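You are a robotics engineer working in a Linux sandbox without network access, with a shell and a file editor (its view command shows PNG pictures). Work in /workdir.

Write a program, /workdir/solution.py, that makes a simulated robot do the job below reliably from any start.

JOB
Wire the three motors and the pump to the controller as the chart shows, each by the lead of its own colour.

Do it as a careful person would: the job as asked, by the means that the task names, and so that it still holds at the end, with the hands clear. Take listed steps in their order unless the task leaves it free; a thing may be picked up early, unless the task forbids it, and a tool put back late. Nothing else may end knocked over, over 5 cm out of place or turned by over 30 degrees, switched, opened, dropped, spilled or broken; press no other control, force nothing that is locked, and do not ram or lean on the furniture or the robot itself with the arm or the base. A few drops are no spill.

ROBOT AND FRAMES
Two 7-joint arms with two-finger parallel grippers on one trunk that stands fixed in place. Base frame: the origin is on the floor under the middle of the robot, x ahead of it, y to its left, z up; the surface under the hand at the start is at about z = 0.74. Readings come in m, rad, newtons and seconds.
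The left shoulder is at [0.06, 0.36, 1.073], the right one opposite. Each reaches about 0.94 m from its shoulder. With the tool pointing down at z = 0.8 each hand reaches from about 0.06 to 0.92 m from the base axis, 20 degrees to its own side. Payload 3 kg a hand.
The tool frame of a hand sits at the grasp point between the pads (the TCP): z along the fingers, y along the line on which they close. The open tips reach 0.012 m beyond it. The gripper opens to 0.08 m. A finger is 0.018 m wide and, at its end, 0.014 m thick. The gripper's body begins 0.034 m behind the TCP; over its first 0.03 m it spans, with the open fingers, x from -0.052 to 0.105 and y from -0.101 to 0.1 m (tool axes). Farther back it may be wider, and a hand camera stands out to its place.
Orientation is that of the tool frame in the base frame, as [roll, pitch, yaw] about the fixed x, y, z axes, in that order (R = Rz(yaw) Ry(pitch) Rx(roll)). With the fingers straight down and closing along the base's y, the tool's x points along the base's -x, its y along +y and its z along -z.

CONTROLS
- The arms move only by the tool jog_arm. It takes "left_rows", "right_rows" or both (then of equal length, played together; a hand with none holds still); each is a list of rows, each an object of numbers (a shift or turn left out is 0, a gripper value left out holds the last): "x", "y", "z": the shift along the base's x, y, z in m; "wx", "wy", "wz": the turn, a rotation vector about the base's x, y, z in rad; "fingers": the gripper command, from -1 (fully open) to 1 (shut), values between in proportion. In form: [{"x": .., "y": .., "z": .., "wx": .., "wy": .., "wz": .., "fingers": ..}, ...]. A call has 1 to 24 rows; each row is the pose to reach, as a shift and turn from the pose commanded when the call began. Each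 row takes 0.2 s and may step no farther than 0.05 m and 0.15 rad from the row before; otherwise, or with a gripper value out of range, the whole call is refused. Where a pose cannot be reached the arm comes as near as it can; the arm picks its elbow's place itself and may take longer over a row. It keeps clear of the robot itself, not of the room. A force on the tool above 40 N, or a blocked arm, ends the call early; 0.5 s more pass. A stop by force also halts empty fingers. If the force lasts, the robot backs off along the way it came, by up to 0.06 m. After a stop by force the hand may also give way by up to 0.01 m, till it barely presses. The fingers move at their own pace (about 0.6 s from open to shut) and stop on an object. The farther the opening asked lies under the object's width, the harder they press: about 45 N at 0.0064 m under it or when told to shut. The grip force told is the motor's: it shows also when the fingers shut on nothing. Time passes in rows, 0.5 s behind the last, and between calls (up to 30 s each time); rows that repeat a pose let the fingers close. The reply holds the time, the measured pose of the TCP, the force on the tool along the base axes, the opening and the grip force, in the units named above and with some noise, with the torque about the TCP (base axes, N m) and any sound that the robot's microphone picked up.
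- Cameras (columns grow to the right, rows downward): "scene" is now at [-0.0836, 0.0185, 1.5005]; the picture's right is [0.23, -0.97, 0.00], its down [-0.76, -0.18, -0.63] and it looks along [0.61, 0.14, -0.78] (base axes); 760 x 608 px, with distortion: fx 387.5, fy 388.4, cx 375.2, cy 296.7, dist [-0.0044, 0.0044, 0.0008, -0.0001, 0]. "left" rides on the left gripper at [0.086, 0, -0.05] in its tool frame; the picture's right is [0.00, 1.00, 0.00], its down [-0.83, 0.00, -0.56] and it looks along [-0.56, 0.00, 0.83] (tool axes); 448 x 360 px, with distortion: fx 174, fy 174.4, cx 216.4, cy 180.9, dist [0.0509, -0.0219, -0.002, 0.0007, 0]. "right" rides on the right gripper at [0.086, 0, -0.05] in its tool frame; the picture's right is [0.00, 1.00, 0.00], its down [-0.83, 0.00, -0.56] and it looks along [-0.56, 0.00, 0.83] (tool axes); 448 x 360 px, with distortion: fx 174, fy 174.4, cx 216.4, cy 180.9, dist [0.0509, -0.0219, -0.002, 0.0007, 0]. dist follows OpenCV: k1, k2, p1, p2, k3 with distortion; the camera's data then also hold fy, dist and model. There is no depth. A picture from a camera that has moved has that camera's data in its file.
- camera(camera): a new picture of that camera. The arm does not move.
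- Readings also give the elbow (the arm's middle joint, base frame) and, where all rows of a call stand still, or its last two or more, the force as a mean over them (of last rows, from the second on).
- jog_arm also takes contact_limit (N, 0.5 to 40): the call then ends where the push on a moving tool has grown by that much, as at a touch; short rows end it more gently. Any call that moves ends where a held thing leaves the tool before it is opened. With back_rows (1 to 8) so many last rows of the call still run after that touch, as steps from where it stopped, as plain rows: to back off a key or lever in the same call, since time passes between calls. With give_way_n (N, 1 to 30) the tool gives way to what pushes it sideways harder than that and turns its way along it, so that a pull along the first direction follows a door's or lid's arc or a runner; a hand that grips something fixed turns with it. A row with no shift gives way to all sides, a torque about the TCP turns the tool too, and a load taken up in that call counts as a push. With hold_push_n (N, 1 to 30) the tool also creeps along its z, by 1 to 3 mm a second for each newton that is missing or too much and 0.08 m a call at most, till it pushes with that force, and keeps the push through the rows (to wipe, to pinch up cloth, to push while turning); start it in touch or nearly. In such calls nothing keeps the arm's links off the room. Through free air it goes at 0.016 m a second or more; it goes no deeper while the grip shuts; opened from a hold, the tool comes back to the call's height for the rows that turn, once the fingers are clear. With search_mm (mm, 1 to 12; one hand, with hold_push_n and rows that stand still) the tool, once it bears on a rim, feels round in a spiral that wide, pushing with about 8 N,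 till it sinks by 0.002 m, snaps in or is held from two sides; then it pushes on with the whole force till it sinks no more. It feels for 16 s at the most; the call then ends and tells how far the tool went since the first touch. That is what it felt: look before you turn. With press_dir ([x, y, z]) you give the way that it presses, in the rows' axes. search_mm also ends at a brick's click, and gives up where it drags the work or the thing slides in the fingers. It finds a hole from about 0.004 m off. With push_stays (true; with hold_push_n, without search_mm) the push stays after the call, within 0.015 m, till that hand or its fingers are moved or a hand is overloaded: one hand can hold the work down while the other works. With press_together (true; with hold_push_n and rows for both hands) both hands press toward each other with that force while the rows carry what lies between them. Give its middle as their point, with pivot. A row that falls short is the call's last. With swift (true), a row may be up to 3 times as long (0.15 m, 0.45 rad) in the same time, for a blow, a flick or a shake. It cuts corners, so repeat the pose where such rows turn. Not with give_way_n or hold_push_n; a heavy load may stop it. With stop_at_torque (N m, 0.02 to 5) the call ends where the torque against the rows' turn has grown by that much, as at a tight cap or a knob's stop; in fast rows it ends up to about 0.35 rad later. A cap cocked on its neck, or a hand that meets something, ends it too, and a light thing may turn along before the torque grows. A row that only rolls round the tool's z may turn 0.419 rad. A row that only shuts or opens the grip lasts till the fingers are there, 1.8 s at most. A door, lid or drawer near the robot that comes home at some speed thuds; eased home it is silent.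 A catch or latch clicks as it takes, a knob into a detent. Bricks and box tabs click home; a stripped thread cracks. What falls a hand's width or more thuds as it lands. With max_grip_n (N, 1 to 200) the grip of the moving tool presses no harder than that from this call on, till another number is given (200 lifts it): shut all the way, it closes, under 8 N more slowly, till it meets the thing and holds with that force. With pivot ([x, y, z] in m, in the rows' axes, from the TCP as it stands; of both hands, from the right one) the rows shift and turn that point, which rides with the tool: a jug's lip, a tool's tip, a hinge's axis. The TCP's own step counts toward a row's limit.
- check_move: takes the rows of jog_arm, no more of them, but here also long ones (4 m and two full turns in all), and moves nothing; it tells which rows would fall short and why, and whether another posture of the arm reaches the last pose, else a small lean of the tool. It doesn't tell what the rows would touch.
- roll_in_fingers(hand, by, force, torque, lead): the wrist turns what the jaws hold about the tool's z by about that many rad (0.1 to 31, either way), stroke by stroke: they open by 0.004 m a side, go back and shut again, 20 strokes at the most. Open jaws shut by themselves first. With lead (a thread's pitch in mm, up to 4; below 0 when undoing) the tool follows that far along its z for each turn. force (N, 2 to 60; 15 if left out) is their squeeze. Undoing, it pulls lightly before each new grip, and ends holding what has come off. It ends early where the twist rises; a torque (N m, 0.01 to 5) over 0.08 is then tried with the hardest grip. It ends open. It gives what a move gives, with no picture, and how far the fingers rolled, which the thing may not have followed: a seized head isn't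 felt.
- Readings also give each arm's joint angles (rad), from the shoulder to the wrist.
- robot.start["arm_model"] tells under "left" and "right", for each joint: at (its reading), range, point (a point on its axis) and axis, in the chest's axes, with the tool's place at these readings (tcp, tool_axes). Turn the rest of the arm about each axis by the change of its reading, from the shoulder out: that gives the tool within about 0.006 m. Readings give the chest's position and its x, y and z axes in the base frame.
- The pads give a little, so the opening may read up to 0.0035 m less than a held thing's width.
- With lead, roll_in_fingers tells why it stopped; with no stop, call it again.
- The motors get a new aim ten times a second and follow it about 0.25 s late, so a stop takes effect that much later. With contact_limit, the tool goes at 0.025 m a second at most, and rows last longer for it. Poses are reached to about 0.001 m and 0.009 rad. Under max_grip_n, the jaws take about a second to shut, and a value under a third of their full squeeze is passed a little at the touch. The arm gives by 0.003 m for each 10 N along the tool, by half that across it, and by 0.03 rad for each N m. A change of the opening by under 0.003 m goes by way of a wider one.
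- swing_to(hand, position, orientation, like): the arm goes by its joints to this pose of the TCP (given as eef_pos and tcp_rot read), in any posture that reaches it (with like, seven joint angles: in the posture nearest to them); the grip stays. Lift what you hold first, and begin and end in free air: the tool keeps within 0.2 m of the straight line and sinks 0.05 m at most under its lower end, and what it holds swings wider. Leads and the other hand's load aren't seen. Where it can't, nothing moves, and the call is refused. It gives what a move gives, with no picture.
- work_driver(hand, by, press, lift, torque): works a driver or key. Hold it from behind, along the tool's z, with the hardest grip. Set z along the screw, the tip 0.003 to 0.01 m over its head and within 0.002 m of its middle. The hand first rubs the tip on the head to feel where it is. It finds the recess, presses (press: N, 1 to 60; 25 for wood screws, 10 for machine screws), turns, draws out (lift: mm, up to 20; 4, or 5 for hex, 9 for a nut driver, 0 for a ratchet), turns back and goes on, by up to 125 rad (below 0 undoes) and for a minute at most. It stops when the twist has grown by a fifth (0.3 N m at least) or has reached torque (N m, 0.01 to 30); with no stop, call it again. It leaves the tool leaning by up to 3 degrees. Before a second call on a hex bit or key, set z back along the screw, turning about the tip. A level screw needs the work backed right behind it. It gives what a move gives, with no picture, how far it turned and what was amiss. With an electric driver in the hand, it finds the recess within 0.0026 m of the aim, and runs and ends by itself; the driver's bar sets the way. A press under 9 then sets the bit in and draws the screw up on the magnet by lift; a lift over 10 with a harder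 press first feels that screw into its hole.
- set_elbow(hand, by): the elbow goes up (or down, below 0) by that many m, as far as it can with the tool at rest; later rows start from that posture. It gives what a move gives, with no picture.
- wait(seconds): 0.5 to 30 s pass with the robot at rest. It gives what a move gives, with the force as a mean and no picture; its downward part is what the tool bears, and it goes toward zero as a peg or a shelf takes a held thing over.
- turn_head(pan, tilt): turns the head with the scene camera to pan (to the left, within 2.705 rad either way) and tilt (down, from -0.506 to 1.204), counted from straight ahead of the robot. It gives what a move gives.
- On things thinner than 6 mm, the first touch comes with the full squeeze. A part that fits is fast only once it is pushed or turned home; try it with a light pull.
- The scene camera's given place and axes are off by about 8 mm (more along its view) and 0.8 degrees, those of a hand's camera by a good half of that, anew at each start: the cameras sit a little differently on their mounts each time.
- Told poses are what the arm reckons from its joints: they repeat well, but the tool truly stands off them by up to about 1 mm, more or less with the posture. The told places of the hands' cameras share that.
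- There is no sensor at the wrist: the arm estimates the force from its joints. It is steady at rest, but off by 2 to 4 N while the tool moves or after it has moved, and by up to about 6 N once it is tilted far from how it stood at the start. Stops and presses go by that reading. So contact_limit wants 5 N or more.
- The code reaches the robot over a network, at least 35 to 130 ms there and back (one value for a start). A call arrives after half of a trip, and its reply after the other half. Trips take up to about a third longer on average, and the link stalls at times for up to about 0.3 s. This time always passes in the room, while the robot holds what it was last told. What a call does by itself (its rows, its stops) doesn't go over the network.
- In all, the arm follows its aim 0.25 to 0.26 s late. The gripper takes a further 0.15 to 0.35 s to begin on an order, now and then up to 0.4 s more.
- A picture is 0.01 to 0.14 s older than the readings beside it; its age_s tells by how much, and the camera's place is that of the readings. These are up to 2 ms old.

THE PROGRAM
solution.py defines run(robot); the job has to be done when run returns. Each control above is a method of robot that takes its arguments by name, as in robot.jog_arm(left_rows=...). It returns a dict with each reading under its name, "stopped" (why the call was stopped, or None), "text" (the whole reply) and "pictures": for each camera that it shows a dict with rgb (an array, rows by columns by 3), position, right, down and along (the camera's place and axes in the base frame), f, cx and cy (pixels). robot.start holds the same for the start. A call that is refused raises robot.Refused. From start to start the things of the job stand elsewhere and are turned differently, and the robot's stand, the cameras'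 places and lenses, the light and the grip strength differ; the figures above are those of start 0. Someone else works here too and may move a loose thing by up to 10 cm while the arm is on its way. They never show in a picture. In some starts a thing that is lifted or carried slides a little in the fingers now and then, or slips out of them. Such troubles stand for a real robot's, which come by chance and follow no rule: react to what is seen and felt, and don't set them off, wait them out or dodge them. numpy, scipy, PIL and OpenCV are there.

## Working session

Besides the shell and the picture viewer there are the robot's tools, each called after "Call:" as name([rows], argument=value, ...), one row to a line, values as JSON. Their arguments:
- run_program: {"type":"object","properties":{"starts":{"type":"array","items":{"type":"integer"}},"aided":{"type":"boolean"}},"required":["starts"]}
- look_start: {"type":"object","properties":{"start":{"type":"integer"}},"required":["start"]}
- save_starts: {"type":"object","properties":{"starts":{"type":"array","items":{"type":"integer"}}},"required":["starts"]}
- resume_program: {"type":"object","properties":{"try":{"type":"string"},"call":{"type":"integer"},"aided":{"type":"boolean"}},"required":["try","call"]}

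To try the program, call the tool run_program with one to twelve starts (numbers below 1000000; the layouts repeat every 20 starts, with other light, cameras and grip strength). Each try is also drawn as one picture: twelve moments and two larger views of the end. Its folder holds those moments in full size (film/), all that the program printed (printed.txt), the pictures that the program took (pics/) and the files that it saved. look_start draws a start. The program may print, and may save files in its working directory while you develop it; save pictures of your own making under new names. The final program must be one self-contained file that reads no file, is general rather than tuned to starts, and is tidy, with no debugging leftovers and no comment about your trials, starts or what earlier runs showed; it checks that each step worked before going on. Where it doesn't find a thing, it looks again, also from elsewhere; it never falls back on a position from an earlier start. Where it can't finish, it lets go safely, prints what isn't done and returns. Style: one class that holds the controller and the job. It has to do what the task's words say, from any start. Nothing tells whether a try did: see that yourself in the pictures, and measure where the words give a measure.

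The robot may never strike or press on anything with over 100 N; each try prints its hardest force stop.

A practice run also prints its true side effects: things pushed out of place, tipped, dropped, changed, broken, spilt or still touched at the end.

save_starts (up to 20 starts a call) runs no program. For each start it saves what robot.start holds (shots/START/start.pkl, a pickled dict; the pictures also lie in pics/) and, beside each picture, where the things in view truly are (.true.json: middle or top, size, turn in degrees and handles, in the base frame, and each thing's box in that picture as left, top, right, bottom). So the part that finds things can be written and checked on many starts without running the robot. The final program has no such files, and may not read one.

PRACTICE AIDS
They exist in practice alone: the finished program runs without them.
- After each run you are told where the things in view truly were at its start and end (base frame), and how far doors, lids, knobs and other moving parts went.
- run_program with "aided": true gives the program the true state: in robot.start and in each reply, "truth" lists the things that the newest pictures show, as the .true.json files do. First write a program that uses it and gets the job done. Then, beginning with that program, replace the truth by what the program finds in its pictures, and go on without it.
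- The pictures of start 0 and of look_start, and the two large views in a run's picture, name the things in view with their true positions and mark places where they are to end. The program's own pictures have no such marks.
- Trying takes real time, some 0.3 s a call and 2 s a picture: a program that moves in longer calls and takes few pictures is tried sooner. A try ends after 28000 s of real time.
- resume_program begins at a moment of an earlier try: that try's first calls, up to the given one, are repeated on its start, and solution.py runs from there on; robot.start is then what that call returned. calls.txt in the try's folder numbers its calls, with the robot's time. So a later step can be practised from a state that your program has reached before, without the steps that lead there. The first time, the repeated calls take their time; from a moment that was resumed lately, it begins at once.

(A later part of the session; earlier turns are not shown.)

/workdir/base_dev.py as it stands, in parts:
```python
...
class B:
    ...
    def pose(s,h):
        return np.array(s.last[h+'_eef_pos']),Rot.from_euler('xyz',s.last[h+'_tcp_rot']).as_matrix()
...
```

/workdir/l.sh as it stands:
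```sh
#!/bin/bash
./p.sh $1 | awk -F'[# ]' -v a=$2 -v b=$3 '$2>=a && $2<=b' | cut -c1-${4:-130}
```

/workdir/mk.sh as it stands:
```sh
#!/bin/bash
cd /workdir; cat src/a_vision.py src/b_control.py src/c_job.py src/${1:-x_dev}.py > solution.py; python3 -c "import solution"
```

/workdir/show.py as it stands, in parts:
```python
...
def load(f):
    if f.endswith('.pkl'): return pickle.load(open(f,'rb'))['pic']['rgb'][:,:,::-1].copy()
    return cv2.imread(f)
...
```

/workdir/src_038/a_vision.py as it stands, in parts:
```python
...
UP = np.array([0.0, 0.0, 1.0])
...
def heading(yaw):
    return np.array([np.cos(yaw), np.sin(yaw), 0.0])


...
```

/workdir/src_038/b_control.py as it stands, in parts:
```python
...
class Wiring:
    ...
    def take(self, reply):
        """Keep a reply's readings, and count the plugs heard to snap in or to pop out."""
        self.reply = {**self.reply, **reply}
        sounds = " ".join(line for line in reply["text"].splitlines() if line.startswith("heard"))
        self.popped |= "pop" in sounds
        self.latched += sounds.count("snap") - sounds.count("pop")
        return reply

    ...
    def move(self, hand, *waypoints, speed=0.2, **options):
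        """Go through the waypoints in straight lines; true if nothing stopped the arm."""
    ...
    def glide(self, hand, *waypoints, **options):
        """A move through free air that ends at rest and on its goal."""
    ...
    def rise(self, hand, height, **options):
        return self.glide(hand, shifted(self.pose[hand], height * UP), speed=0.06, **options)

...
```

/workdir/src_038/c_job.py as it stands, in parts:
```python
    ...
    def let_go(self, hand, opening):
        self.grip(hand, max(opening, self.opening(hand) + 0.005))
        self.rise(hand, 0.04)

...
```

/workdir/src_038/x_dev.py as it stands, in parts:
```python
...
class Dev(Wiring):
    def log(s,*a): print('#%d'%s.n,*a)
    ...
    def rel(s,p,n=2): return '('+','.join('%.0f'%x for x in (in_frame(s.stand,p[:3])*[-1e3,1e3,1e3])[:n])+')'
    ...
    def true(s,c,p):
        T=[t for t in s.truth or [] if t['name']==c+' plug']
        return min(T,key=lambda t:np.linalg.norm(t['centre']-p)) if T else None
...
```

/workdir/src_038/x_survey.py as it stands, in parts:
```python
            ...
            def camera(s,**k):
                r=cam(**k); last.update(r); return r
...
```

```bash
cd /workdir && ./l.sh 038_start179 400 2000 200 | grep -v SWING | head -120; cat src/x_dev.py
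```

```text
#400  grasp b L t180 ti-0.30 c0.8 (145,-100) 17.0
#404  layout (150,-34)
#418   push [-0.3 0.2 -0.5] f0.91[1.1 -0.3 -0.9 -5] q 0.3 -0.6
#428 S b(138,-35)-48 g(190,-13)64 g(240,7)72 y(125,58)36
#436  grasp b L t0 ti0.18 c0.0 (142,-31) 17.0
#445   push [2.4 0.2 -0.2] f0.75[1.6 0.2 -1.6 1] q -0.2 0.0
#457 S g(190,-13)64 g(240,8)72 y(125,58)36/1.15
#468  grasp g R t0 ti0.05 fl5 c2.3 (192,-15) 17.0
#475   push [0.6 -0.6 -0.3] f0.74[0.1 -0.2 -0.8 -3] q -0.7 0.7
#487 S g(240,8)70 y(123,58)56
#494  grasp g R t0 ti0.18 c0.0 (242,5) 17.0
#504   push [1.7 0.0 -0.2] f0.67[0.8 -0.2 -0.1 -1] q -0.3 0.2
#511 S y(125,35)92
#511  UNPLUG yellow
#514  grasp y R t0 ti0.18 op23 c0.0 (16,-179) 17.3
#515    ~ None ['heard: pop'] (32,-179,54)
#518  NOLIFT 0
#525   push [1.2 0.0 1.2] f0.52[-0.2 -0.3 0.9 2] q -0.3 0.2
#543 I g1.33 . b1.56 g1.67 r1.29 y1.20 b1.46 r1.16 latched 7
#556 S y(120,43)94/0.99
#563  grasp y L t-90 ti0.00 fl11 op38 c4.2 e-20 (119,44) 22.6
#564  lay (216,8)
#583 I g1.30 . b1.53 g1.62 r1.31 y1.17 b1.42 r1.16 latched 7
#588 S y(202,19)122
#600  grasp y R t0 ti0.18 c0.9 (202,19) FAILED 21.1
#603 S y(201,21)120
#611  grasp y R t0 ti0.05 fl5 c4.9 (201,21) FAILED 20.6
#614 S y(198,22)122
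#622  grasp y R t90 ti-0.30 fl10 op38 c2.5 (201,22) 22.8
#625  lay (230,-21)
#637 S y(220,-11)134
#648  grasp y R t0 ti0.18 c1.5 (219,-12) FAILED 19.7
#652 S y(221,-11)136
#652  UNPLUG yellow
#655  grasp y R t0 ti0.18 op23 c0.0 (17,54) 17.0
#656    ~ None ['heard: pop'] (33,54,54)
#659  NOLIFT 0
#666   push [0.2 -0.6 -0.1] f0.62[1.2 -0.1 -0.5 2] q -0.8 1.1
#685 I g1.29 y1.07 b1.51 g1.56 r1.20 . b1.42 r1.17 latched 7
#689  grasp y R t0 ti0.18 op23 c0.0 (16,-179) 17.3
#690    ~ it sank and bears again, or is held from two sides; the comm  (16,-180,54)
#697 S y(222,-4)140
#707  grasp y R t0 ti0.18 c1.4 (222,-5) FAILED 21.1
#721 I g1.31 y1.10 b1.54 g1.67 r1.32 . b1.40 r1.17 latched 7
#725  grasp y R t0 ti0.18 op23 c0.0 (16,-179) 17.0
#734 S y(223,-0)140
#746  grasp y R t0 ti0.18 c4.0 (223,-1) FAILED 21.1
#752 S y(224,1)134
#758    ~ touch  (225,-0,27)
#762  grasp y R t90 ti0.00 fl11 op38 c2.3 (226,0) FAILED -1.0
#766 end


import pickle,time
class Dev(Wiring):
    def log(s,*a): print('#%d'%s.n,*a)
    def __init__(s,robot):
        s.n=0;s.truth=None;s.quiet=False;s.marks=[];s.info='';s.q=np.zeros(2)
        class P:
            def __getattr__(_,k):
                f=getattr(robot,k)
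                if not callable(f) or k=='Refused': return f
                def g(**kw):
                    try: r=f(**kw)
                    except robot.Refused as e: s.log('   ~ REFUSED',k,str(e)[:200]);raise
                    s.n+=1
                    if r.get('truth'): s.truth=r['truth']
                    hs=[l[:150] if l.startswith('heard') else 'SHORT '+l.split('can: ')[-1][:110] for l in r['text'].splitlines() if l.startswith('heard') or 'short' in l]
                    st=str(r['stopped']).split('): ',1)[-1][:60]
                    if st.startswith('the force on the tool changed'): st='touch'
                    if k=='swing_to': s.log('   ~ SWING',np.round(s.reply[kw['hand']+'_joint angles'],1),np.round(r[kw['hand']+'_joint angles'],1))
                    if (r['stopped'] or hs) and not (s.quiet and st[:20] in 'touch|None|it sank and bears again' and hs in ([],['heard: snap'])): s.log('   ~',st,hs or '',s.rel(np.array(r[s.active+'_eef_pos']),3) if s.stand and s.active+'_eef_pos' in r else '')
                    return r
                return g
        super().__init__(P())
    def rel(s,p,n=2): return '('+','.join('%.0f'%x for x in (in_frame(s.stand,p[:3])*[-1e3,1e3,1e3])[:n])+')'
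    def ps(s,p): return '%s%s%.0f'%(p.colour[0],s.rel(p.centre),np.degrees(p.yaw))+('/%.2f'%p.score if p.score<1.15 else '')
    def true(s,c,p):
        T=[t for t in s.truth or [] if t['name']==c+' plug']
        return min(T,key=lambda t:np.linalg.norm(t['centre']-p)) if T else None
    def survey_stand(s):
        ok=super().survey_stand()
        if ok: s.log('stand',s.stand.centre,np.degrees(yaw_of(s.stand.axes[:,0])).round(2),'L-R',(np.mean([k.places['left']-k.places['right'] for k in s.sockets[2:6]],0)*1e3).round(1))
        return ok
    def survey_plugs(s):
        n=s.n;super().survey_plugs();s.marks.append(n);s.log('S',' '.join(map(s.ps,sorted(s.plugs,key=lambda p:p.colour))),'' if len(s.plugs)==len(s.open_sockets()) else 'MISSING')
    def inspect_sockets(s):
        super().inspect_sockets();s.log('I',' '.join(k.colour[0]+'%.2f'%k.cover if k.pushed else '.' for k in s.sockets),'latched',s.latched)

    def close_on(s,p,g):
        s.shut=-1;ok=super().close_on(p,g);k=g.grip
        s.log(' grasp %s %s t%.0f%s ti%.2f%s%s c%.1f%s'%(s.current[0],g.hand[0].upper(),np.degrees(k.turn),' s%.2f'%k.skew if k.skew else '',k.tilt,' fl%.0f'%(k.floor*1e3) if k.floor>.003 else '',' op%.0f'%(k.opening*1e3) if k.opening!=.034 else '',getattr(g,'cost',0),' e%.0f'%((g.entry-g.pose)[:3]@heading(g.pose[3])*1e3) if g.entry is not g.pose else ''),s.rel(g.pose),'%.1f'%(s.opening(g.hand)*1e3) if ok else 'FAILED %.1f'%s.shut);return ok
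    def grip(s,hand,opening,**k):
        r=super().grip(hand,opening,**k)
        if opening==0: s.shut=s.opening(hand)*1e3
        return r
    def aim(s,plug,*a):
        g=super().aim(plug,*a)
        if not g: s.log(' AIM','no grasp' if plug.confirmed else 'not seen',s.ps(plug))
        return g
    def lay_down(s,grasp,pose,*a):
        s.log(' lay',s.rel(pose));s.quiet=True;super().lay_down(grasp,pose,*a);s.quiet=False
    def lay_out(s,grasp,socket):
        s.log(' layout',s.rel(s.landing(s.mate(socket),.17)),'UNHOOK'*len(s.anchors(socket.colour)));return super().lay_out(grasp,socket)
    def begin_again(s,socket):
        s.log(' UNPLUG',socket.colour);return super().begin_again(socket)
    def pull_out(s,c,*a):
        s.log(' PULL',c);r=super().pull_out(c,*a);s.log(' PULL',r,s.rel(s.pose[s.active]));return r
    def may_lift(s,c):
        r=super().may_lift(c)
        if not r: s.log(' NOLIFT',s.lifts_left[c])
        return r
    def desc(s,p): return '[%.1f %.1f %.1f %.0f]'%(*in_frame(s.meant,p.centre)*1e3,np.degrees(pitch_between(s.meant,p)))
    def held_plug(s,hand,guess):
        p=super().held_plug(hand,guess);m=carried(s.meant,ORIGIN,s.tool(hand));t=s.true(p.colour,m.centre)
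        s.info='f%.2f%s%s'%(p.fit,' SNAG' if p.snagged else '',s.desc(p))+(' T[%.1f %.1f %.1f %d]'%(*in_frame(m,np.array(t['centre']))*1e3,90-t.get('tilt',0)) if t else '');return p
    def true_seat(s,g,socket):
        s.meant=carried(s.home(g.hand,socket),tool_frame(g.seat),ORIGIN);r=super().true_seat(g,socket)
        if r is None: s.log('  UNSOUND',s.info,s.rel(s.pose[g.hand],3))
        return r

    def push_home(s,hand,seat,*a):
        s.quiet=True;ok=super().push_home(hand,seat,*a);s.quiet=False;q=s.reply[hand+'_joint angles'];s.log('  push' if ok else '  push FAILED','[%.1f %.1f %.1f]'%tuple((s.tool(hand).centre-seat[:3])*1e3),s.info,'q %.1f %.1f'%(q[2],q[4]));return ok
    def push_on(s,hand,d):
        s.log('  REGRIP %.1f'%(d*1e3));super().push_on(hand,d)
    def run(s):
        try: super().run()
        finally:
            for k in s.sockets: vars(k).pop('grasp',0)
            pickle.dump(dict(marks=s.marks,mount=s.mount,camera=s.camera,balance=s.balance,stand=s.stand,sockets=s.sockets),open('data.pkl','wb'))
            s.log('end');print(' '*2500)


def run(robot):
    np.set_printoptions(precision=3,suppress=True,linewidth=200)
    Dev(robot).run()
```

```bash
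cd /workdir && cat ov.py && python3 ov.py 038_start179:0:320
```

```text
# top-down montage of the survey views of a run:  ov.py run [first last]
from off import *
import re
def load_run(run):
    D=pickle.load(open(f'runs/{run}/data.pkl','rb'));w=fake();w.mount=D['mount'];w.balance=D['balance'];w.stand=D['stand'];w.sockets=D['sockets'];w.set_stand()
    cams=[int(l.split()[0]) for l in open(f'runs/{run}/calls.txt') if 'camera' in l]
    first=int(open(f'runs/{run}/calls.txt').readline().split()[0])
    F=sorted(glob.glob(f'runs/{run}/pics/*.png'),key=lambda f:int(os.path.basename(f).split('_')[0]))
    n=len(open(f'runs/{run}/calls.txt').readlines())+first-1-int(re.search(r'#(\d+) end',open(f'runs/{run}/printed.txt').read())[1])
    return w,D,dict(zip([c-n for c in cams if c>n][::-1],F[::-1]))
if __name__=='__main__':
  ims=[]
  for arg in sys.argv[1:]:
    run,*rng=arg.split(':');lo,hi=(list(map(int,rng))+[0,9999][len(rng):])
    w,D,F=load_run(run);res=.002
    G=in_world(w.stand,np.stack(np.meshgrid(np.arange(.07,-.32,-res),np.arange(.40,-.40,-res),[.004],indexing='ij'),-1)[:,:,0])
    for m in D['marks']:
        n=min(k for k in F if k>m)
        if not lo<=n<=hi: continue
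        v=view_of(w,F[n]);im=sample(bgr(v,.62/np.median(v.rgb[...,0])),project(v,G));cv2.putText(im,run[9:]+' #'+str(n),(3,185),0,.45,(255,0,255),1);ims.append(im)
  mont(ims,3);print(len(ims))
11
```

View /workdir/v/z.png

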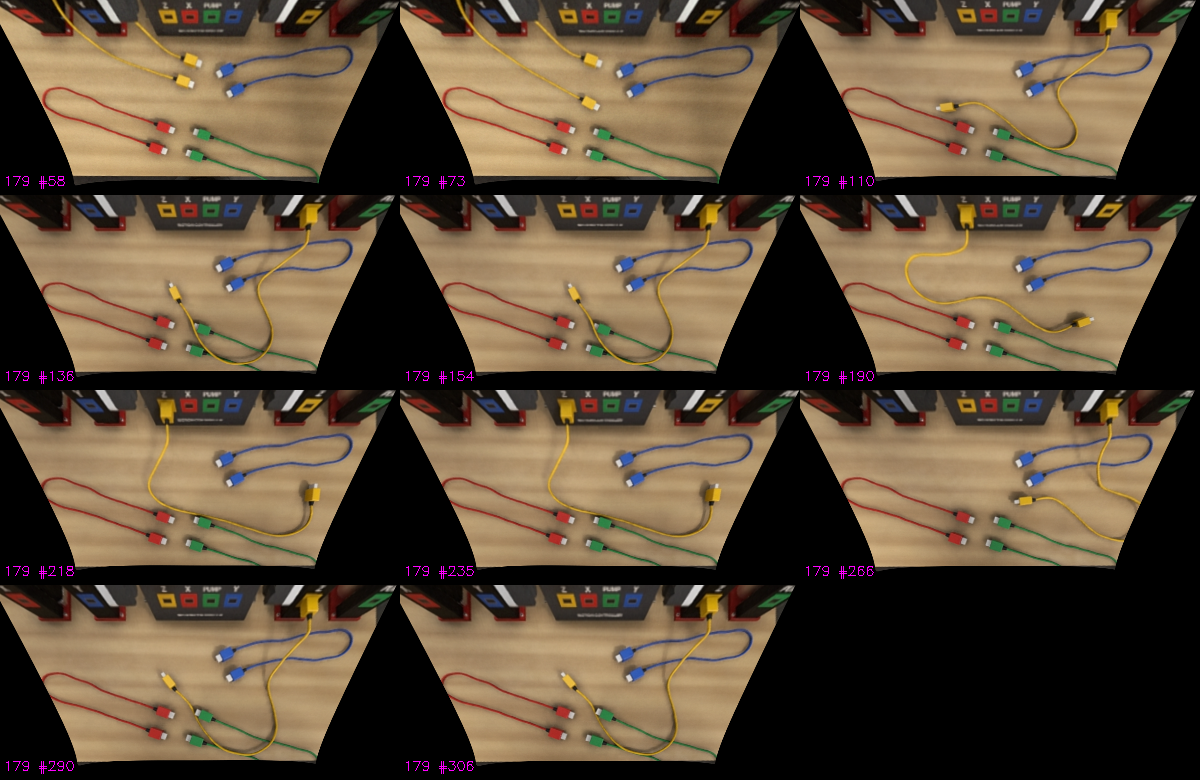

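```bash
cd /workdir && ls; grep -n -i "roll\|topple\|tip_over\|edgewise" src_012/*.py src_017/*.py src_026/*.py src/x_ex*.py | cut -c1-200 | head -50; grep -l "13\.[0-9]$" runs/*/printed.txt | tr '\n' ' '
```

```text
base_dev.py
cal.py
cr.py
e.py
e1.py
e2.py
e3.py
e4.py
e5.py
e6.py
e7.py
e8.py
e9.py
ed.py
flt.py
ih.py
l.sh
lib.py
mk.sh
mont.py
off.py
ov.py
p.sh
pics
pv.py
q.sh
res.py
runs
shots
show.py
solution.py
src
src_012
src_017
src_026
src_031
src_038
st.py
st2.py
start0
t1.py
t10.py
t11.py
t12.py
t13.py
t14.py
t15.py
t16.py
t17.py
t18.py
t19.py
t2.py
t20.py
t21.py
t22.py
t3.py
t4.py
t5.py
t6.py
t7.py
t8.py
t9.py
v
src_012/a_vision.py:1:"""Wire the three motors and the pump to the controller, each by the lead of its own colour.
src_012/a_vision.py:3:The chart joins every device to the controller socket of the same colour. The program
src_012/a_vision.py:56:def turned(yaw, pitch=0.0, roll=0.0):
src_012/a_vision.py:57:    return Rotation.from_euler("xyz", [roll, pitch, yaw]).as_matrix()
src_012/b_control.py:117:    """The arms' controller and the wiring job."""
src_017/a_vision.py:1:"""Wire the three motors and the pump to the controller, each by the lead of its own colour.
src_017/a_vision.py:3:The chart joins every device to the controller socket of the same colour. The program
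src_017/a_vision.py:57:def turned(yaw, pitch=0.0, roll=0.0):
src_017/a_vision.py:58:    return Rotation.from_euler("xyz", [roll, pitch, yaw]).as_matrix()
src_017/b_control.py:118:    """The arms' controller and the wiring job."""
src_017/b_control.py:226:        """Whether the upper arm or the forearm has rolled far from its easy posture."""
src_017/c_job.py:168:    def holds_edgewise(self, hand):
src_017/c_job.py:179:    def tip_over(self, plug, grasp):
src_017/c_job.py:180:        """Roll a plug that stands on its narrow side between the fingers onto its flat."""
src_017/c_job.py:198:            if self.holds(grasp) or self.holds_edgewise(hand):
src_017/c_job.py:433:        edgewise = step.target and self.holds_edgewise(grasp.hand)
src_017/c_job.py:434:        if edgewise and (abs(wrapped(plug.yaw - yaw_of(self.inward))) < 0.6 or not self.mate(socket).filled):
src_017/c_job.py:436:            self.tip_over(plug, grasp)
src_017/c_job.py:439:        if edgewise:
src_017/x_dev.py:38:    def tip_over(s,*a):
src_017/x_dev.py:39:        s.log(' TIP');super().tip_over(*a)
src_026/a_vision.py:1:"""Wire the three motors and the pump to the controller, each by the lead of its own colour.
src_026/a_vision.py:3:The chart joins every device to the controller socket of the same colour. The program
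src_026/a_vision.py:60:def turned(yaw, pitch=0.0, roll=0.0):
src_026/a_vision.py:61:    return Rotation.from_euler("xyz", [roll, pitch, yaw]).as_matrix()
src_026/b_control.py:138:    """The arms' controller and the wiring job."""
src_026/b_control.py:245:        """Whether the upper arm or the forearm has rolled far from its easy posture."""
src_026/c_job.py:185:    def holds_edgewise(self, hand):
src_026/c_job.py:205:            if self.holds(grasp) or self.holds_edgewise(hand):
src_026/c_job.py:499:        if self.holds_edgewise(grasp.hand):
runs/013_start19/printed.txt runs/014_start19/printed.txt runs/017_start39/printed.txt runs/017_start48/printed.txt runs/017_start50/printed.txt runs/018_start48/printed.txt runs/019_start48/printed.txt runs/025_start75/printed.txt runs/026_start75/printed.txt runs/027_start100/printed.txt runs/027_start108/printed.txt runs/027_start115/printed.txt runs/027_start119/printed.txt runs/027_start120/printed.txt runs/027_start155/printed.txt runs/029_start100/printed.txt runs/030_start135/printed.txt runs/032_start170/printed.txt runs/038_start179/printed.txt runs/038_start188/printed.txt 
```

```bash
cd /workdir && sed -n 1,75p src/a_vision.py; cat res.py
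```

```text
"""Wire the three motors and the pump to the controller, each by the lead of its own colour.

The chart joins every device to the controller socket of the same colour. The program
measures the eight sockets with the hand cameras, calibrating these on the way, and then
takes the plugs one at a time: look, grasp, check the grasp, push home until it snaps.
A plug that cannot be grasped squarely where it lies is first laid where it can. At the
end every socket is inspected, and a plug that does not look seated is pressed in again.

A tool pose is the array [x, y, z, yaw, tilt]: at yaw 0 the hand's camera looks along the
base's x, and a positive tilt swings the fingertips ahead. A plug's own x points along its
nose and its y across its width. Lengths are in metres and angles in radians.
"""
import itertools
from contextlib import suppress
from functools import partial
from operator import attrgetter
from types import SimpleNamespace as Record

import cv2
import numpy as np
from scipy.optimize import least_squares
from scipy.spatial.distance import cdist
from scipy.spatial.transform import Rotation

COLOURS = ("red", "blue", "yellow", "green")
SIDE = {"left": 1, "right": -1}
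UP = np.array([0.0, 0.0, 1.0])
ORIGIN = Record(centre=np.zeros(3), axes=np.eye(3))

# The parts, as boxes given by their lowest and highest corner.
BODY = np.array([[-0.012, -0.009, -0.007], [0.012, 0.009, 0.007]])
NOSE = np.array([[0.012, -0.006, -0.003], [0.021, 0.006, 0.003]])
BOOT = np.array([[-0.021, -0.003, -0.003], [-0.012, 0.003, 0.003]])
TAIL = np.array([[-0.08, -0.006, -0.005], [-0.012, 0.006, 0.003]])
FRAME = np.array([[0.0, -0.0131, -0.0111], [0.0, 0.0131, 0.0111]])
SEATED = np.array([[-0.045, -0.009, -0.007], [0.0, 0.009, 0.007]])
DEVICES = np.array([[[-0.012, -0.33, 0.0], [0.3, 0.33, 0.006]], [[0.0, -0.32, 0.0], [0.3, 0.32, 0.075]],
                    [[0.0, -0.09, 0.0], [0.3, 0.09, 0.086]], [[0.045, -0.32, 0.0], [0.3, 0.32, 0.096]],
                    [[0.085, -1.0, 0.0], [0.3, 1.0, 1.0]]])
WORK_AREA = np.array([[-0.32, -0.4, 0.007], [0.0, 0.5, 0.007]])
FINGER_FRONT = np.array([0.009, 0.0, 0.0])
BENCH_Z = 0.74
SOCKET_HEIGHT = 0.045
LOOK_HEIGHT = 0.095
LEAD_LENGTH = 0.5
WOOD = np.array([1.0, 0.83, 0.60])
COVER_AJAR, COVER_HOME = 0.75, 1.1  # see mouth_cover

# Limits on the work with any one lead.
PATIENCE = 5  # fruitless steps before stronger measures are taken
STEPS_PER_TURN = 10  # steps before the other leads get their turn
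STEPS_PER_INSPECTION = 6
MOST_STEPS = 20
MOST_LIFTS = 3


# ---------------------------------------------------------------- geometry

def wrapped(angle):
    return (angle + np.pi) % (2 * np.pi) - np.pi


def heading(yaw):
    return np.array([np.cos(yaw), np.sin(yaw), 0.0])


def yaw_of(vector):
    return np.arctan2(vector[1], vector[0])


def turned(yaw, pitch=0.0, roll=0.0):
    return Rotation.from_euler("xyz", [roll, pitch, yaw]).as_matrix()


def tool_axes(pose):
# res.py RUN filled(e.g. 00000001) active  < code : dev build that restores the measured stand, for resume_program
import sys,pickle,subprocess
run,filled,active=sys.argv[1:4]
D=open(f'runs/{run}/data.pkl','rb').read()
code=''.join('        '+l for l in sys.stdin)
s=open('src/x_dev.py').read()
s+='PAD=%d'%(2500*('wire()' in code))+f'''

def run(robot):
    np.set_printoptions(precision=3,suppress=True,linewidth=200)
    D=pickle.loads({D!r});robot.start['pictures']=dict.fromkeys(SIDE,dict(right=[1,0,0],down=[0,1,0],along=[0,0,1],position=[0,0,0]));w=Dev(robot);w.settle()
    for h in SIDE: w.camera[h]=D['camera'][h] if 'camera' in D else carried(camera_frame(w.take(w.robot.camera(camera=h))['pictures'][h]),w.tool(h),ORIGIN)
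    w.mount,w.balance,w.stand,w.sockets=D['mount'],D['balance'],D['stand'],D['sockets'];w.set_stand();w.active={active!r}
    for k,f in zip(w.sockets,{filled!r}):
        k.filled=k.pushed=f=='1';k.cover=1
    w.set_latched({filled.count('1')})
    def tr(c,tag=''):
        for t in w.robot.camera(camera=w.active).get('truth',[]):
            if t['name']==c+' plug' and t['centre'][2]<.78: w.log('T',tag,w.rel(np.array(t['centre']),3),{{k:v for k,v in t.items() if k in ('yaw','tilt','size')}})
    try:
{code}
    finally:
        for k in w.sockets: vars(k).pop('grasp',0)
        pickle.dump(dict(marks=w.marks,mount=w.mount,balance=w.balance,stand=w.stand,sockets=w.sockets),open('data.pkl','wb'))
        w.log('end');print(' '*PAD)
Dev.set_latched=lambda w,n:setattr(w,'sounds',['snap']*n) if hasattr(w,'sounds') else setattr(w,'latched',n)
'''
open('src/x_res.py','w').write(s);subprocess.run(['./mk.sh','x_res'])
```

```bash
cd /workdir && sed -n 175,192p src_017/c_job.py; for r in 013_start19 014_start19 017_start39 017_start48 017_start50 018_start48 019_start48; do echo == $r; grep -n -A3 "TIP" runs/$r/printed.txt | cut -c1-170 | head -24; done; cat runs/038_start179/calls.txt | sed -n 118,160p | cut -c1-120
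```

```text
    def note_miss(self, plug, cost, applies=bool):
        """Make some grips, or all of them, dearer on a plug for as long as it lies there."""
        self.misses.append(Record(colour=plug.colour, centre=plug.centre, applies=applies, cost=cost))

    def tip_over(self, plug, grasp):
        """Roll a plug that stands on its narrow side between the fingers onto its flat."""
        self.grip(grasp.hand, 0.036)
        across = heading(grasp.pose[3] + np.pi / 2) * (-1) ** self.steps[plug.colour]
        for way in (across, -across):
            poses = [shifted(grasp.pose, aside * way + (height - grasp.grip.floor) * UP)
                     for aside, height in ((0.009, 0.004), (0.014, 0.013), (0.02, 0.019), (0.029, 0.021))]
            if all(is_clear(pose, 0.036, self.obstacles(plug), -0.001) for pose in poses):
                self.move(grasp.hand, *poses, contact_limit=8)
                break
        self.rise(grasp.hand, 0.04)

    def close_on(self, plug, grasp):
        """Lower the open fingers at the entry, go to the grasp and shut them; true if they hold."""
== 013_start19
== 014_start19
== 017_start39
== 017_start48
20:#166  TIP
21-#171 S b(33,-56)68 b(74,-41)66 g(155,-132)84 g(199,-126)82 r(149,-53)-46 y(131,172)48 y(21,118)38 
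22-#176  grasp r L t0 ti0.12 c2.0 (151,-52) 13.4
23-#177  lay (122,78)
--
28:#201  TIP
29-#206 S b(33,-56)68 b(74,-40)70 g(155,-131)84 g(199,-125)84 r(127,68)-16 y(121,165)-8 y(16,140)24 
30-#215  grasp r L t0 s-0.17 ti0.12 c2.9 (127,67) 13.5
31:#215  TIP
32-#223 S b(33,-56)68 b(74,-40)68 g(155,-131)84 g(199,-125)82 r(123,72)-28 y(121,165)-8 y(17,142)16 
33-#233  grasp r L t0 ti0.12 c4.0 (125,71) FAILED 21.5
34-#236 S b(33,-56)68 b(74,-41)66 g(155,-132)82 g(199,-126)84 r(124,70)-30 y(121,165)-8 y(17,142)18 
--
90:#642  TIP
91-#648 S r(127,47)14 
92-#653  grasp r L t0 ti0.12 fl5 c6.6 (128,46) 13.4
93:#653  TIP
94-#654    ~ None ['heard: pop'] (128,47,18)
95-#659    ~ SWING [ 1.9  0.6 -2.5  2.7  0.4  1.  -0.9] [-0.2 -0.5 -0.4  2.7 -0.2  0.9 -0.4]
96-#677 I g-2.0 y-2.0 b-1.0 . . y-2.5 b-2.0 r1.0 latched 6
--
110:#766  TIP
111-#773 S r(126,45)6 
112-#781  grasp r L t0 ti0.00 fl5 c4.4 (127,45) 13.4
== 017_start50
== 018_start48
== 019_start48
118 202.5 s wait
119 202.6 s camera
120 204.5 s jog_arm
121 205.6 s wait
122 206.4 s jog_arm
123 208.5 s jog_arm
124 209.5 s jog_arm
125 211.1 s jog_arm
126 212.2 s wait
127 216.7 s jog_arm
128 217.9 s jog_arm
129 219.1 s jog_arm
130 220.5 s jog_arm
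131 221.6 s wait
132 222.4 s jog_arm
133 224.4 s jog_arm
134 225.5 s wait
135 226.7 s wait
136 226.8 s camera
137 229.4 s jog_arm
138 230.5 s wait
139 230.6 s camera
140 233.2 s jog_arm
141 234.3 s wait
142 235.2 s jog_arm
143 236.3 s wait
144 236.4 s camera
145 238.2 s jog_arm
146 240.2 s jog_arm
147 241.4 s jog_arm
148 242.6 s jog_arm
149 244.0 s jog_arm
150 245.1 s wait
151 245.9 s jog_arm
152 248.2 s jog_arm
153 249.3 s wait
154 249.5 s camera
155 252.2 s jog_arm
156 253.3 s wait
157 254.1 s jog_arm
158 255.2 s wait
159 255.3 s camera
160 260.4 s jog_arm
```

```bash
cd /workdir && python3 pv.py 038_start179:84:160; cat pv.py | head -20; ls runs/038_start179 runs/038_start179/film; python3 - <<E
import json
d=json.load(open([f for f in __import__('glob').glob('shots/19/pics/*scene*.true.json')][0]))
d=d if isinstance(d,list) else d.get('things',d)
for t in d:
    if 'yellow' in t['name']: print(t)
E
```

```text
11
# pictures by call number:  pv.py [scale] run:lo:hi ...
from ov import *
args=sys.argv[1:];sc=float(args.pop(0)) if ':' not in args[0] else 1
ims=[]
for a in args:
    run,lo,hi=a.split(':');w,D,F=load_run(run)
    for n in sorted(F):
        if int(lo)<=n<=int(hi):
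            v=view_of(w,F[n]);im=bgr(v,.6/np.median(v.rgb[...,0]))
            if sc>1: im=im[200:340,146:286]
            im=cv2.resize(im,None,fx=sc,fy=sc,interpolation=cv2.INTER_CUBIC if sc>1 else cv2.INTER_AREA);cv2.putText(im,run[9:]+' #%d'%n,(3,14),0,.45,(255,0,255),1);ims.append(im)
mont(ims,min(len(ims),4));print(len(ims))
runs/038_start179:
calls.txt
data.pkl
film
film.png
pics
printed.txt
solution.py

runs/038_start179/film:
00_0s.png
01_39s.png
02_87s.png
03_129s.png
04_197s.png
05_318s.png
06_439s.png
07_685s.png
08_804s.png
09_940s.png
10_1170s.png
11_1314s.png
{'name': 'yellow lead', 'centre': [0.661, 0.158, 0.769], 'corners': [[0.687, 0.248, 0.775], [0.593, 0.062, 0.747], [0.634, 0.047, 0.747], [0.708, 0.237, 0.806]], 'top_z': 0.821, 'box': [325, 247, 384, 293]}
{'name': 'yellow plug', 'centre': [0.586, 0.044, 0.747], 'size': [0.018, 0.014, 0.042], 'yaw': 160.0, 'tilt': 90, 'foot_top_z': [0.74, 0.754], 'box': [378, 291, 392, 300]}
{'name': 'yellow plug', 'centre': [0.628, 0.029, 0.747], 'size': [0.018, 0.014, 0.042], 'yaw': 160.0, 'tilt': 90, 'foot_top_z': [0.74, 0.754], 'box': [384, 282, 397, 290]}
```

View /workdir/v/z.png

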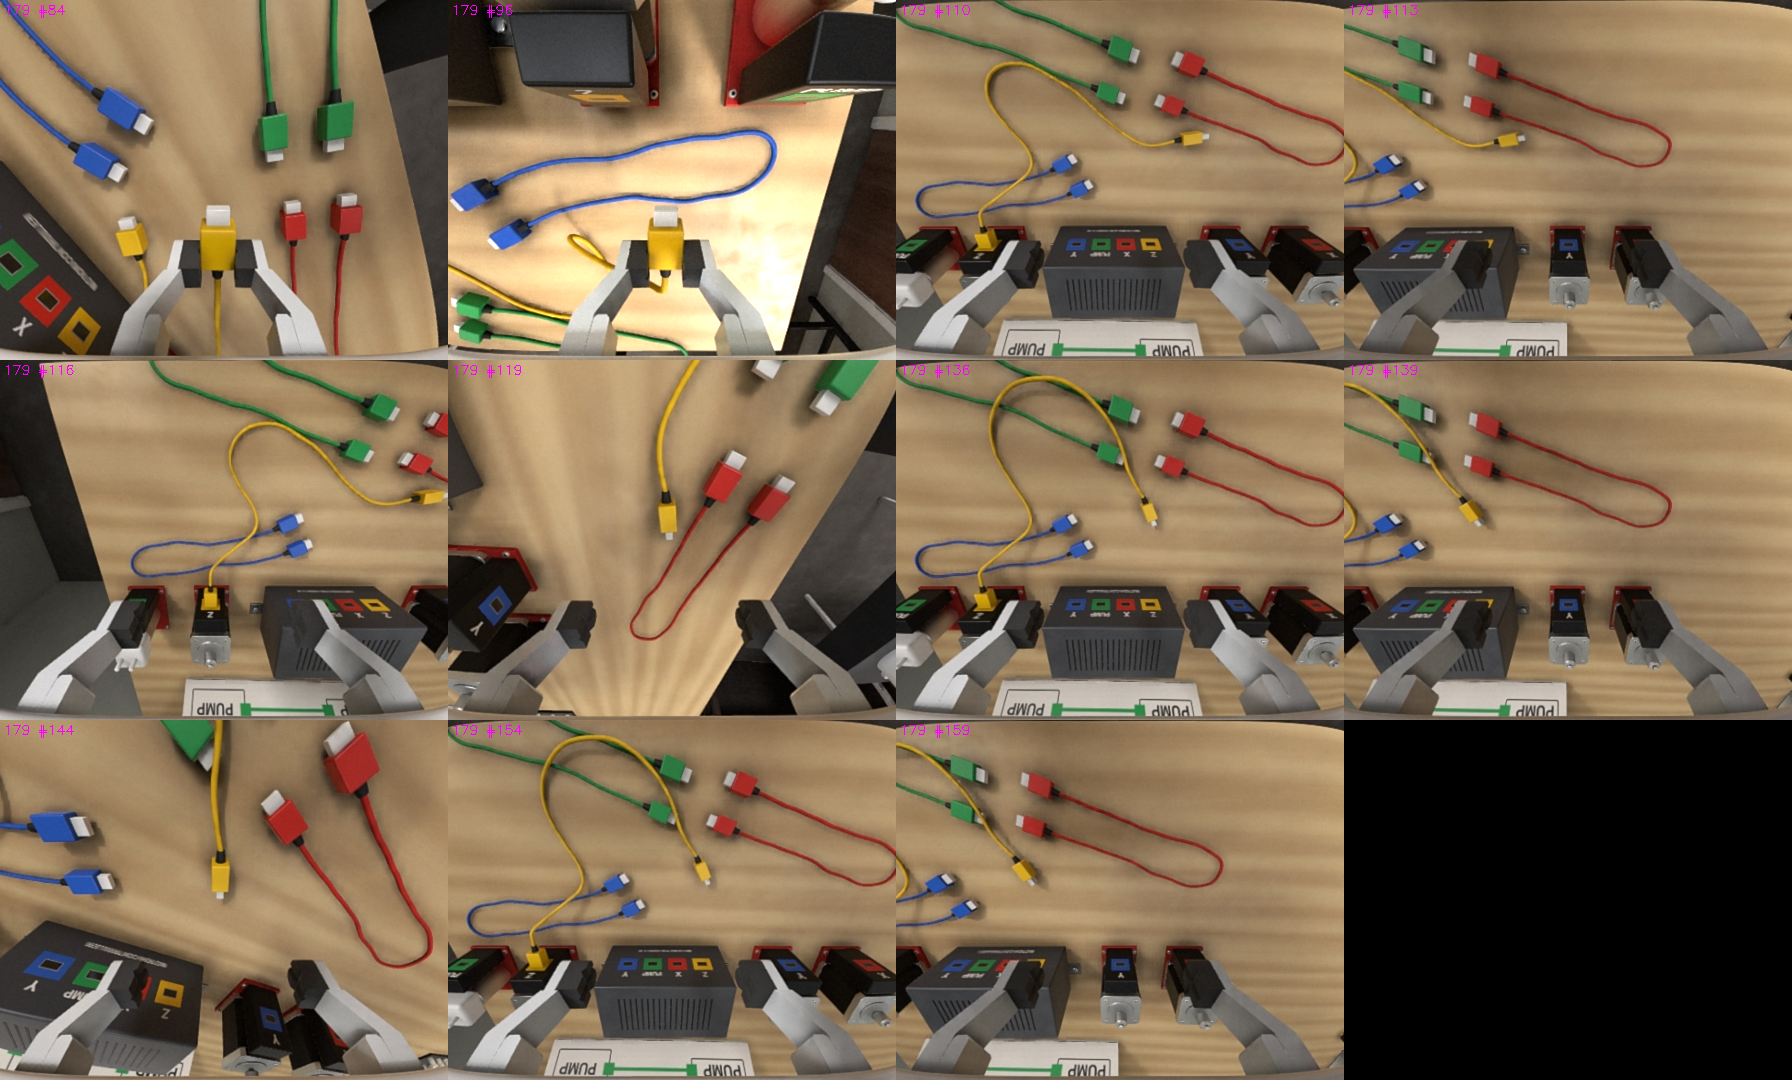

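```bash
cd /workdir && python3 res.py 038_start179 01000000 right <<'E'
h='right'
def T(tag):
    r=w.robot.camera(camera=h)
    for t in r.get('truth',[]):
        if t['name']=='yellow plug' and t['centre'][2]<.78: w.log('T',tag,w.rel(np.array(t['centre']),3),t.get('yaw'),t.get('tilt'),t.get('foot_top_z'),np.round(w.reply[h+'_contact_force'],1))
p=w.pose[h].copy();T('held')
w.let_go(h,0.034);T('free')
side=heading(p[3]+np.pi/2)
c=np.r_[p[:2],w.stand.centre[2]]+0.005*heading(p[3])
def at(y,z): return np.r_[c+y*side+(z+0.012)*UP,p[3],0]
w.glide(h,at(0,0.035),opening=0.0)
w.glide(h,at(0,0.0175),speed=0.03);T('pressed')
a0=np.arctan2(18,-14);R=0.0228
for part in np.array_split(np.linspace(a0,a0-np.pi/2,10)[1:],3):
    w.move(h,*[at(0.014+R*np.cos(a),R*np.sin(a)-0.001) for a in part],speed=0.03);T('roll')
w.rise(h,0.04);T('up');w.take(w.robot.wait(seconds=5));T('later')
E
```

```text
(no output)
```

Call:
resume_program(try="038_start179", call=147, aided=true)

```text
start 179: the program ran to its end; ended at 268 s after 26 calls; force stops 0; side effects: none; picture: runs/039_start179/film.png
truly, at the start (base frame, m): red lead middle [0.522, 0.223, 0.742]; red plug middle [0.454, 0.097, 0.747], turned 160.0 degrees; red plug middle [0.496, 0.082, 0.747], turned 160.0 degrees; blue lead middle [0.624, -0.187, 0.742]; blue plug middle [0.57, -0.061, 0.747], turned 27.0 degrees; blue plug middle [0.609, -0.041, 0.747], turned 27.0 degrees; yellow lead middle [0.661, 0.158, 0.769]; yellow plug middle [0.586, 0.044, 0.747], turned 160.0 degrees; yellow plug middle [0.628, 0.029, 0.747], turned 160.0 degrees; green lead middle [0.415, -0.124, 0.742]; green plug middle [0.439, 0.017, 0.747], turned -19.0 degrees; green plug middle [0.481, 0.003, 0.747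], turned -19.0 degrees
truly, at the end (base frame, m): red lead middle [0.522, 0.223, 0.742]; red plug middle [0.454, 0.097, 0.747], turned 160.0 degrees; red plug middle [0.496, 0.082, 0.747], turned 160.0 degrees; blue lead middle [0.624, -0.187, 0.742]; blue plug middle [0.57, -0.061, 0.747], turned 27.0 degrees; blue plug middle [0.609, -0.041, 0.747], turned 27.0 degrees; yellow lead middle [0.505, -0.078, 0.752]; yellow plug middle [0.668, -0.17, 0.785], turned -90.0 degrees; yellow plug middle [0.546, 0.076, 0.75], turned 39.0 degrees; green lead middle [0.414, -0.123, 0.742]; green plug middle [0.439, 0.017, 0.747], turned -19.0 degrees; green plug middle [0.481, 0.003, 0.747], turned -21.0 degrees
#2 T held (130,49,10) 20.0 85 [0.739, 0.761] [0.2 0.4 1.8]
#7 T free (131,50,10) 27.0 85 [0.739, 0.761] [-0.1  0.9  0. ]
#14 T pressed (129,51,9) 6.0 90 [0.74, 0.758] [-2.   1.7  5.9]
#16 T roll (132,57,10) 32.0 85 [0.739, 0.761] [1.9 0.6 0.1]
#18 T roll (132,59,9) 31.0 87 [0.739, 0.76] [1.5 0.5 2.4]
#20 T roll (133,65,9) 124.0 90 [0.74, 0.759] [ 1.5 -5.6 14. ]
#24 T up (134,66,10) 39.0 85 [0.739, 0.761] [1.  1.3 1.3]
#26 T later (134,66,10) 39.0 85 [0.739, 0.761] [1.3 0.8 1.1]
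#26 end
```

```bash
cd /workdir && python3 pv.py 2.5 039_start179:0:30
```

```text
8
```

View /workdir/v/z.png

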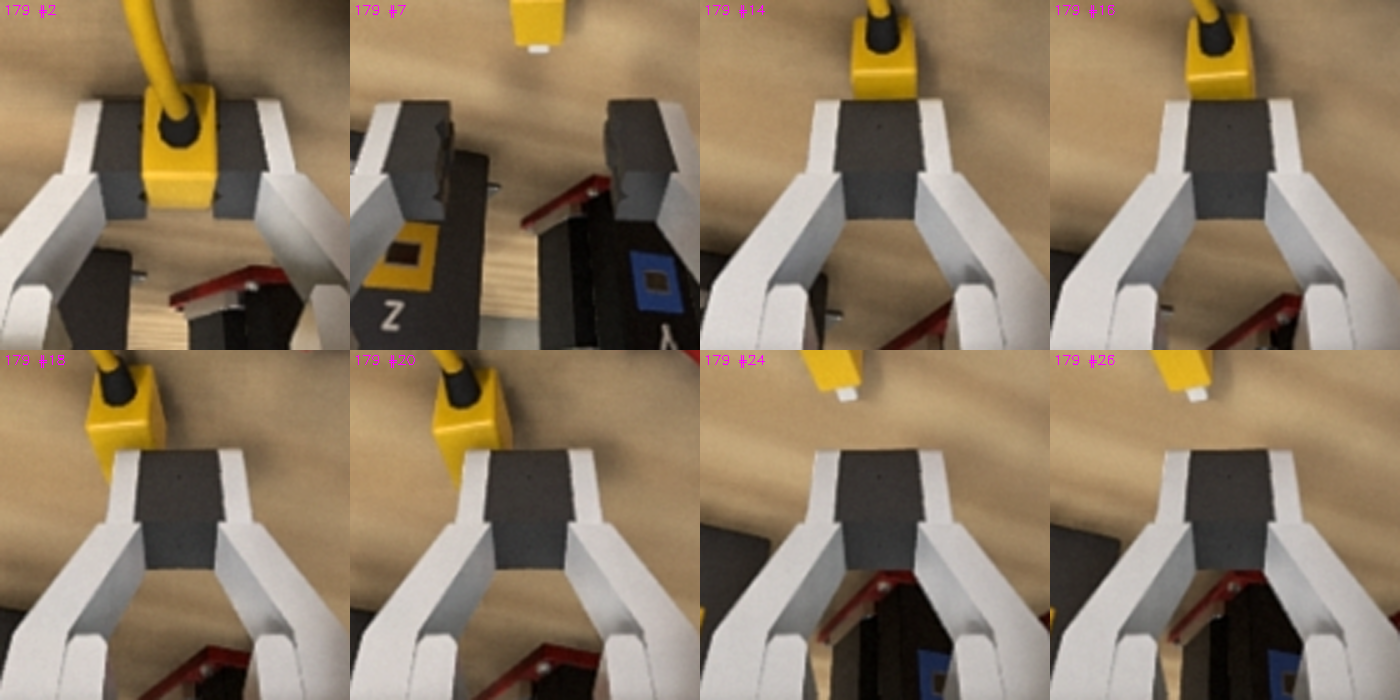

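```bash
cd /workdir && cat > /tmp/e.txt <<'E'
h='right'
def T(tag):
    r=w.robot.camera(camera=h)
    for t in r.get('truth',[]):
        if t['name']=='yellow plug' and t['centre'][2]<.78: w.log('T',tag,w.rel(np.array(t['centre']),3),t.get('yaw'),t.get('tilt'),t.get('foot_top_z'),np.round(w.reply[h+'_contact_force'],1))
p=w.pose[h].copy()
w.let_go(h,0.04)
side=heading(p[3]+np.pi/2)*SGN
c=np.r_[p[:2],w.stand.centre[2]]+0.003*heading(p[3])
def at(y,z): return np.r_[c+(y-0.02)*side+(z+0.012)*UP,p[3],0]
w.glide(h,at(0.004,0.03),opening=0.04)
w.glide(h,at(0.004,0.017),speed=0.03);T('pressed')
a0=np.arctan2(18,-3);R=0.0172
for part in np.array_split(np.linspace(a0,a0-1.4,13)[1:],4):
    w.move(h,*[at(0.007+R*np.cos(a),R*np.sin(a)) for a in part],speed=0.03);T('roll')
w.rise(h,0.03);T('up');w.take(w.robot.wait(seconds=5));T('later')
E
sed s/SGN/1/ /tmp/e.txt | python3 res.py 038_start179 01000000 right
```

```text
(no output)
```

Call:
resume_program(try="038_start179", call=147, aided=true)

```text
start 179: the program ran to its end; ended at 268 s after 26 calls; force stops 0; side effects: none; picture: runs/040_start179/film.png
truly, at the start (base frame, m): red lead middle [0.522, 0.223, 0.742]; red plug middle [0.454, 0.097, 0.747], turned 160.0 degrees; red plug middle [0.496, 0.082, 0.747], turned 160.0 degrees; blue lead middle [0.624, -0.187, 0.742]; blue plug middle [0.57, -0.061, 0.747], turned 27.0 degrees; blue plug middle [0.609, -0.041, 0.747], turned 27.0 degrees; yellow lead middle [0.661, 0.158, 0.769]; yellow plug middle [0.586, 0.044, 0.747], turned 160.0 degrees; yellow plug middle [0.628, 0.029, 0.747], turned 160.0 degrees; green lead middle [0.415, -0.124, 0.742]; green plug middle [0.439, 0.017, 0.747], turned -19.0 degrees; green plug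 middle [0.481, 0.003, 0.747], turned -19.0 degrees
truly, at the end (base frame, m): red lead middle [0.522, 0.223, 0.742]; red plug middle [0.454, 0.097, 0.747], turned 160.0 degrees; red plug middle [0.496, 0.082, 0.747], turned 160.0 degrees; blue lead middle [0.624, -0.187, 0.742]; blue plug middle [0.57, -0.061, 0.747], turned 27.0 degrees; blue plug middle [0.609, -0.041, 0.747], turned 27.0 degrees; yellow lead middle [0.504, -0.079, 0.752]; yellow plug middle [0.548, 0.066, 0.75], turned 31.0 degrees; green lead middle [0.414, -0.123, 0.742]; green plug middle [0.439, 0.017, 0.747], turned -19.0 degrees; green plug middle [0.481, 0.003, 0.747], turned -21.0 degrees
#12 T pressed (130,51,9) 115.0 90 [0.74, 0.758] [-3.   0.2  7.3]
#14 T roll (131,54,11) 117.0 90 [0.74, 0.762] [ 1.8 -0.4  6.4]
#16 T roll (132,56,10) 31.0 85 [0.739, 0.761] [2.6 0.8 0.7]
#18 T roll (132,56,10) 31.0 84 [0.739, 0.761] [1.3 0.7 0.9]
#20 T roll (132,56,10) 31.0 84 [0.739, 0.761] [1.1 0.  0.6]
#24 T up (132,56,10) 31.0 84 [0.739, 0.761] [0.8 1.  0.5]
#26 T later (132,56,10) 31.0 84 [0.739, 0.761] [1.  0.3 0.4]
#26 end
```

```bash
cd /workdir && sed s/SGN/-1/ /tmp/e.txt | python3 res.py 038_start179 01000000 right
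```

```text
(no output)
```

Call:
resume_program(try="038_start179", call=147, aided=true)

```text
start 179: the program ran to its end; ended at 268 s after 26 calls; force stops 0; side effects: none; picture: runs/041_start179/film.png
truly, at the start (base frame, m): red lead middle [0.522, 0.223, 0.742]; red plug middle [0.454, 0.097, 0.747], turned 160.0 degrees; red plug middle [0.496, 0.082, 0.747], turned 160.0 degrees; blue lead middle [0.624, -0.187, 0.742]; blue plug middle [0.57, -0.061, 0.747], turned 27.0 degrees; blue plug middle [0.609, -0.041, 0.747], turned 27.0 degrees; yellow lead middle [0.661, 0.158, 0.769]; yellow plug middle [0.586, 0.044, 0.747], turned 160.0 degrees; yellow plug middle [0.628, 0.029, 0.747], turned 160.0 degrees; green lead middle [0.415, -0.124, 0.742]; green plug middle [0.439, 0.017, 0.747], turned -19.0 degrees; green plug middle [0.481, 0.003, 0.747], turned -19.0 degrees
truly, at the end (base frame, m): red lead middle [0.522, 0.223, 0.742]; red plug middle [0.454, 0.097, 0.747], turned 160.0 degrees; red plug middle [0.496, 0.082, 0.747], turned 160.0 degrees; blue lead middle [0.624, -0.187, 0.742]; blue plug middle [0.57, -0.061, 0.747], turned 27.0 degrees; blue plug middle [0.609, -0.041, 0.747], turned 27.0 degrees; yellow lead middle [0.51, -0.084, 0.763]; yellow plug middle [0.552, 0.061, 0.747], turned -56.0 degrees; green lead middle [0.414, -0.123, 0.742]; green plug middle [0.439, 0.017, 0.747], turned -19.0 degrees; green plug middle [0.481, 0.003, 0.747], turned -21.0 degrees
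#12 T pressed (130,50,9) -63.0 90 [0.74, 0.759] [1.4 2.5 7.8]
#14 T roll (128,46,11) -63.0 90 [0.74, 0.763] [2.9 0.8 4.7]
#16 T roll (128,51,7) -56.0 90 [0.74, 0.754] [1.3 1.7 1.2]
#18 T roll (128,51,7) -56.0 89 [0.74, 0.754] [0.8 1.7 1.4]
#20 T roll (128,51,7) -56.0 89 [0.74, 0.754] [1.2 0.9 1. ]
#24 T up (128,51,7) -56.0 89 [0.74, 0.754] [0.9 0.6 0.7]
#26 T later (128,51,7) -56.0 89 [0.74, 0.754] [1.3 0.8 0.3]
#26 end
```

```bash
cd /workdir && python3 pv.py 2 040_start179:0:30 041_start179:0:30
```

```text
14
```

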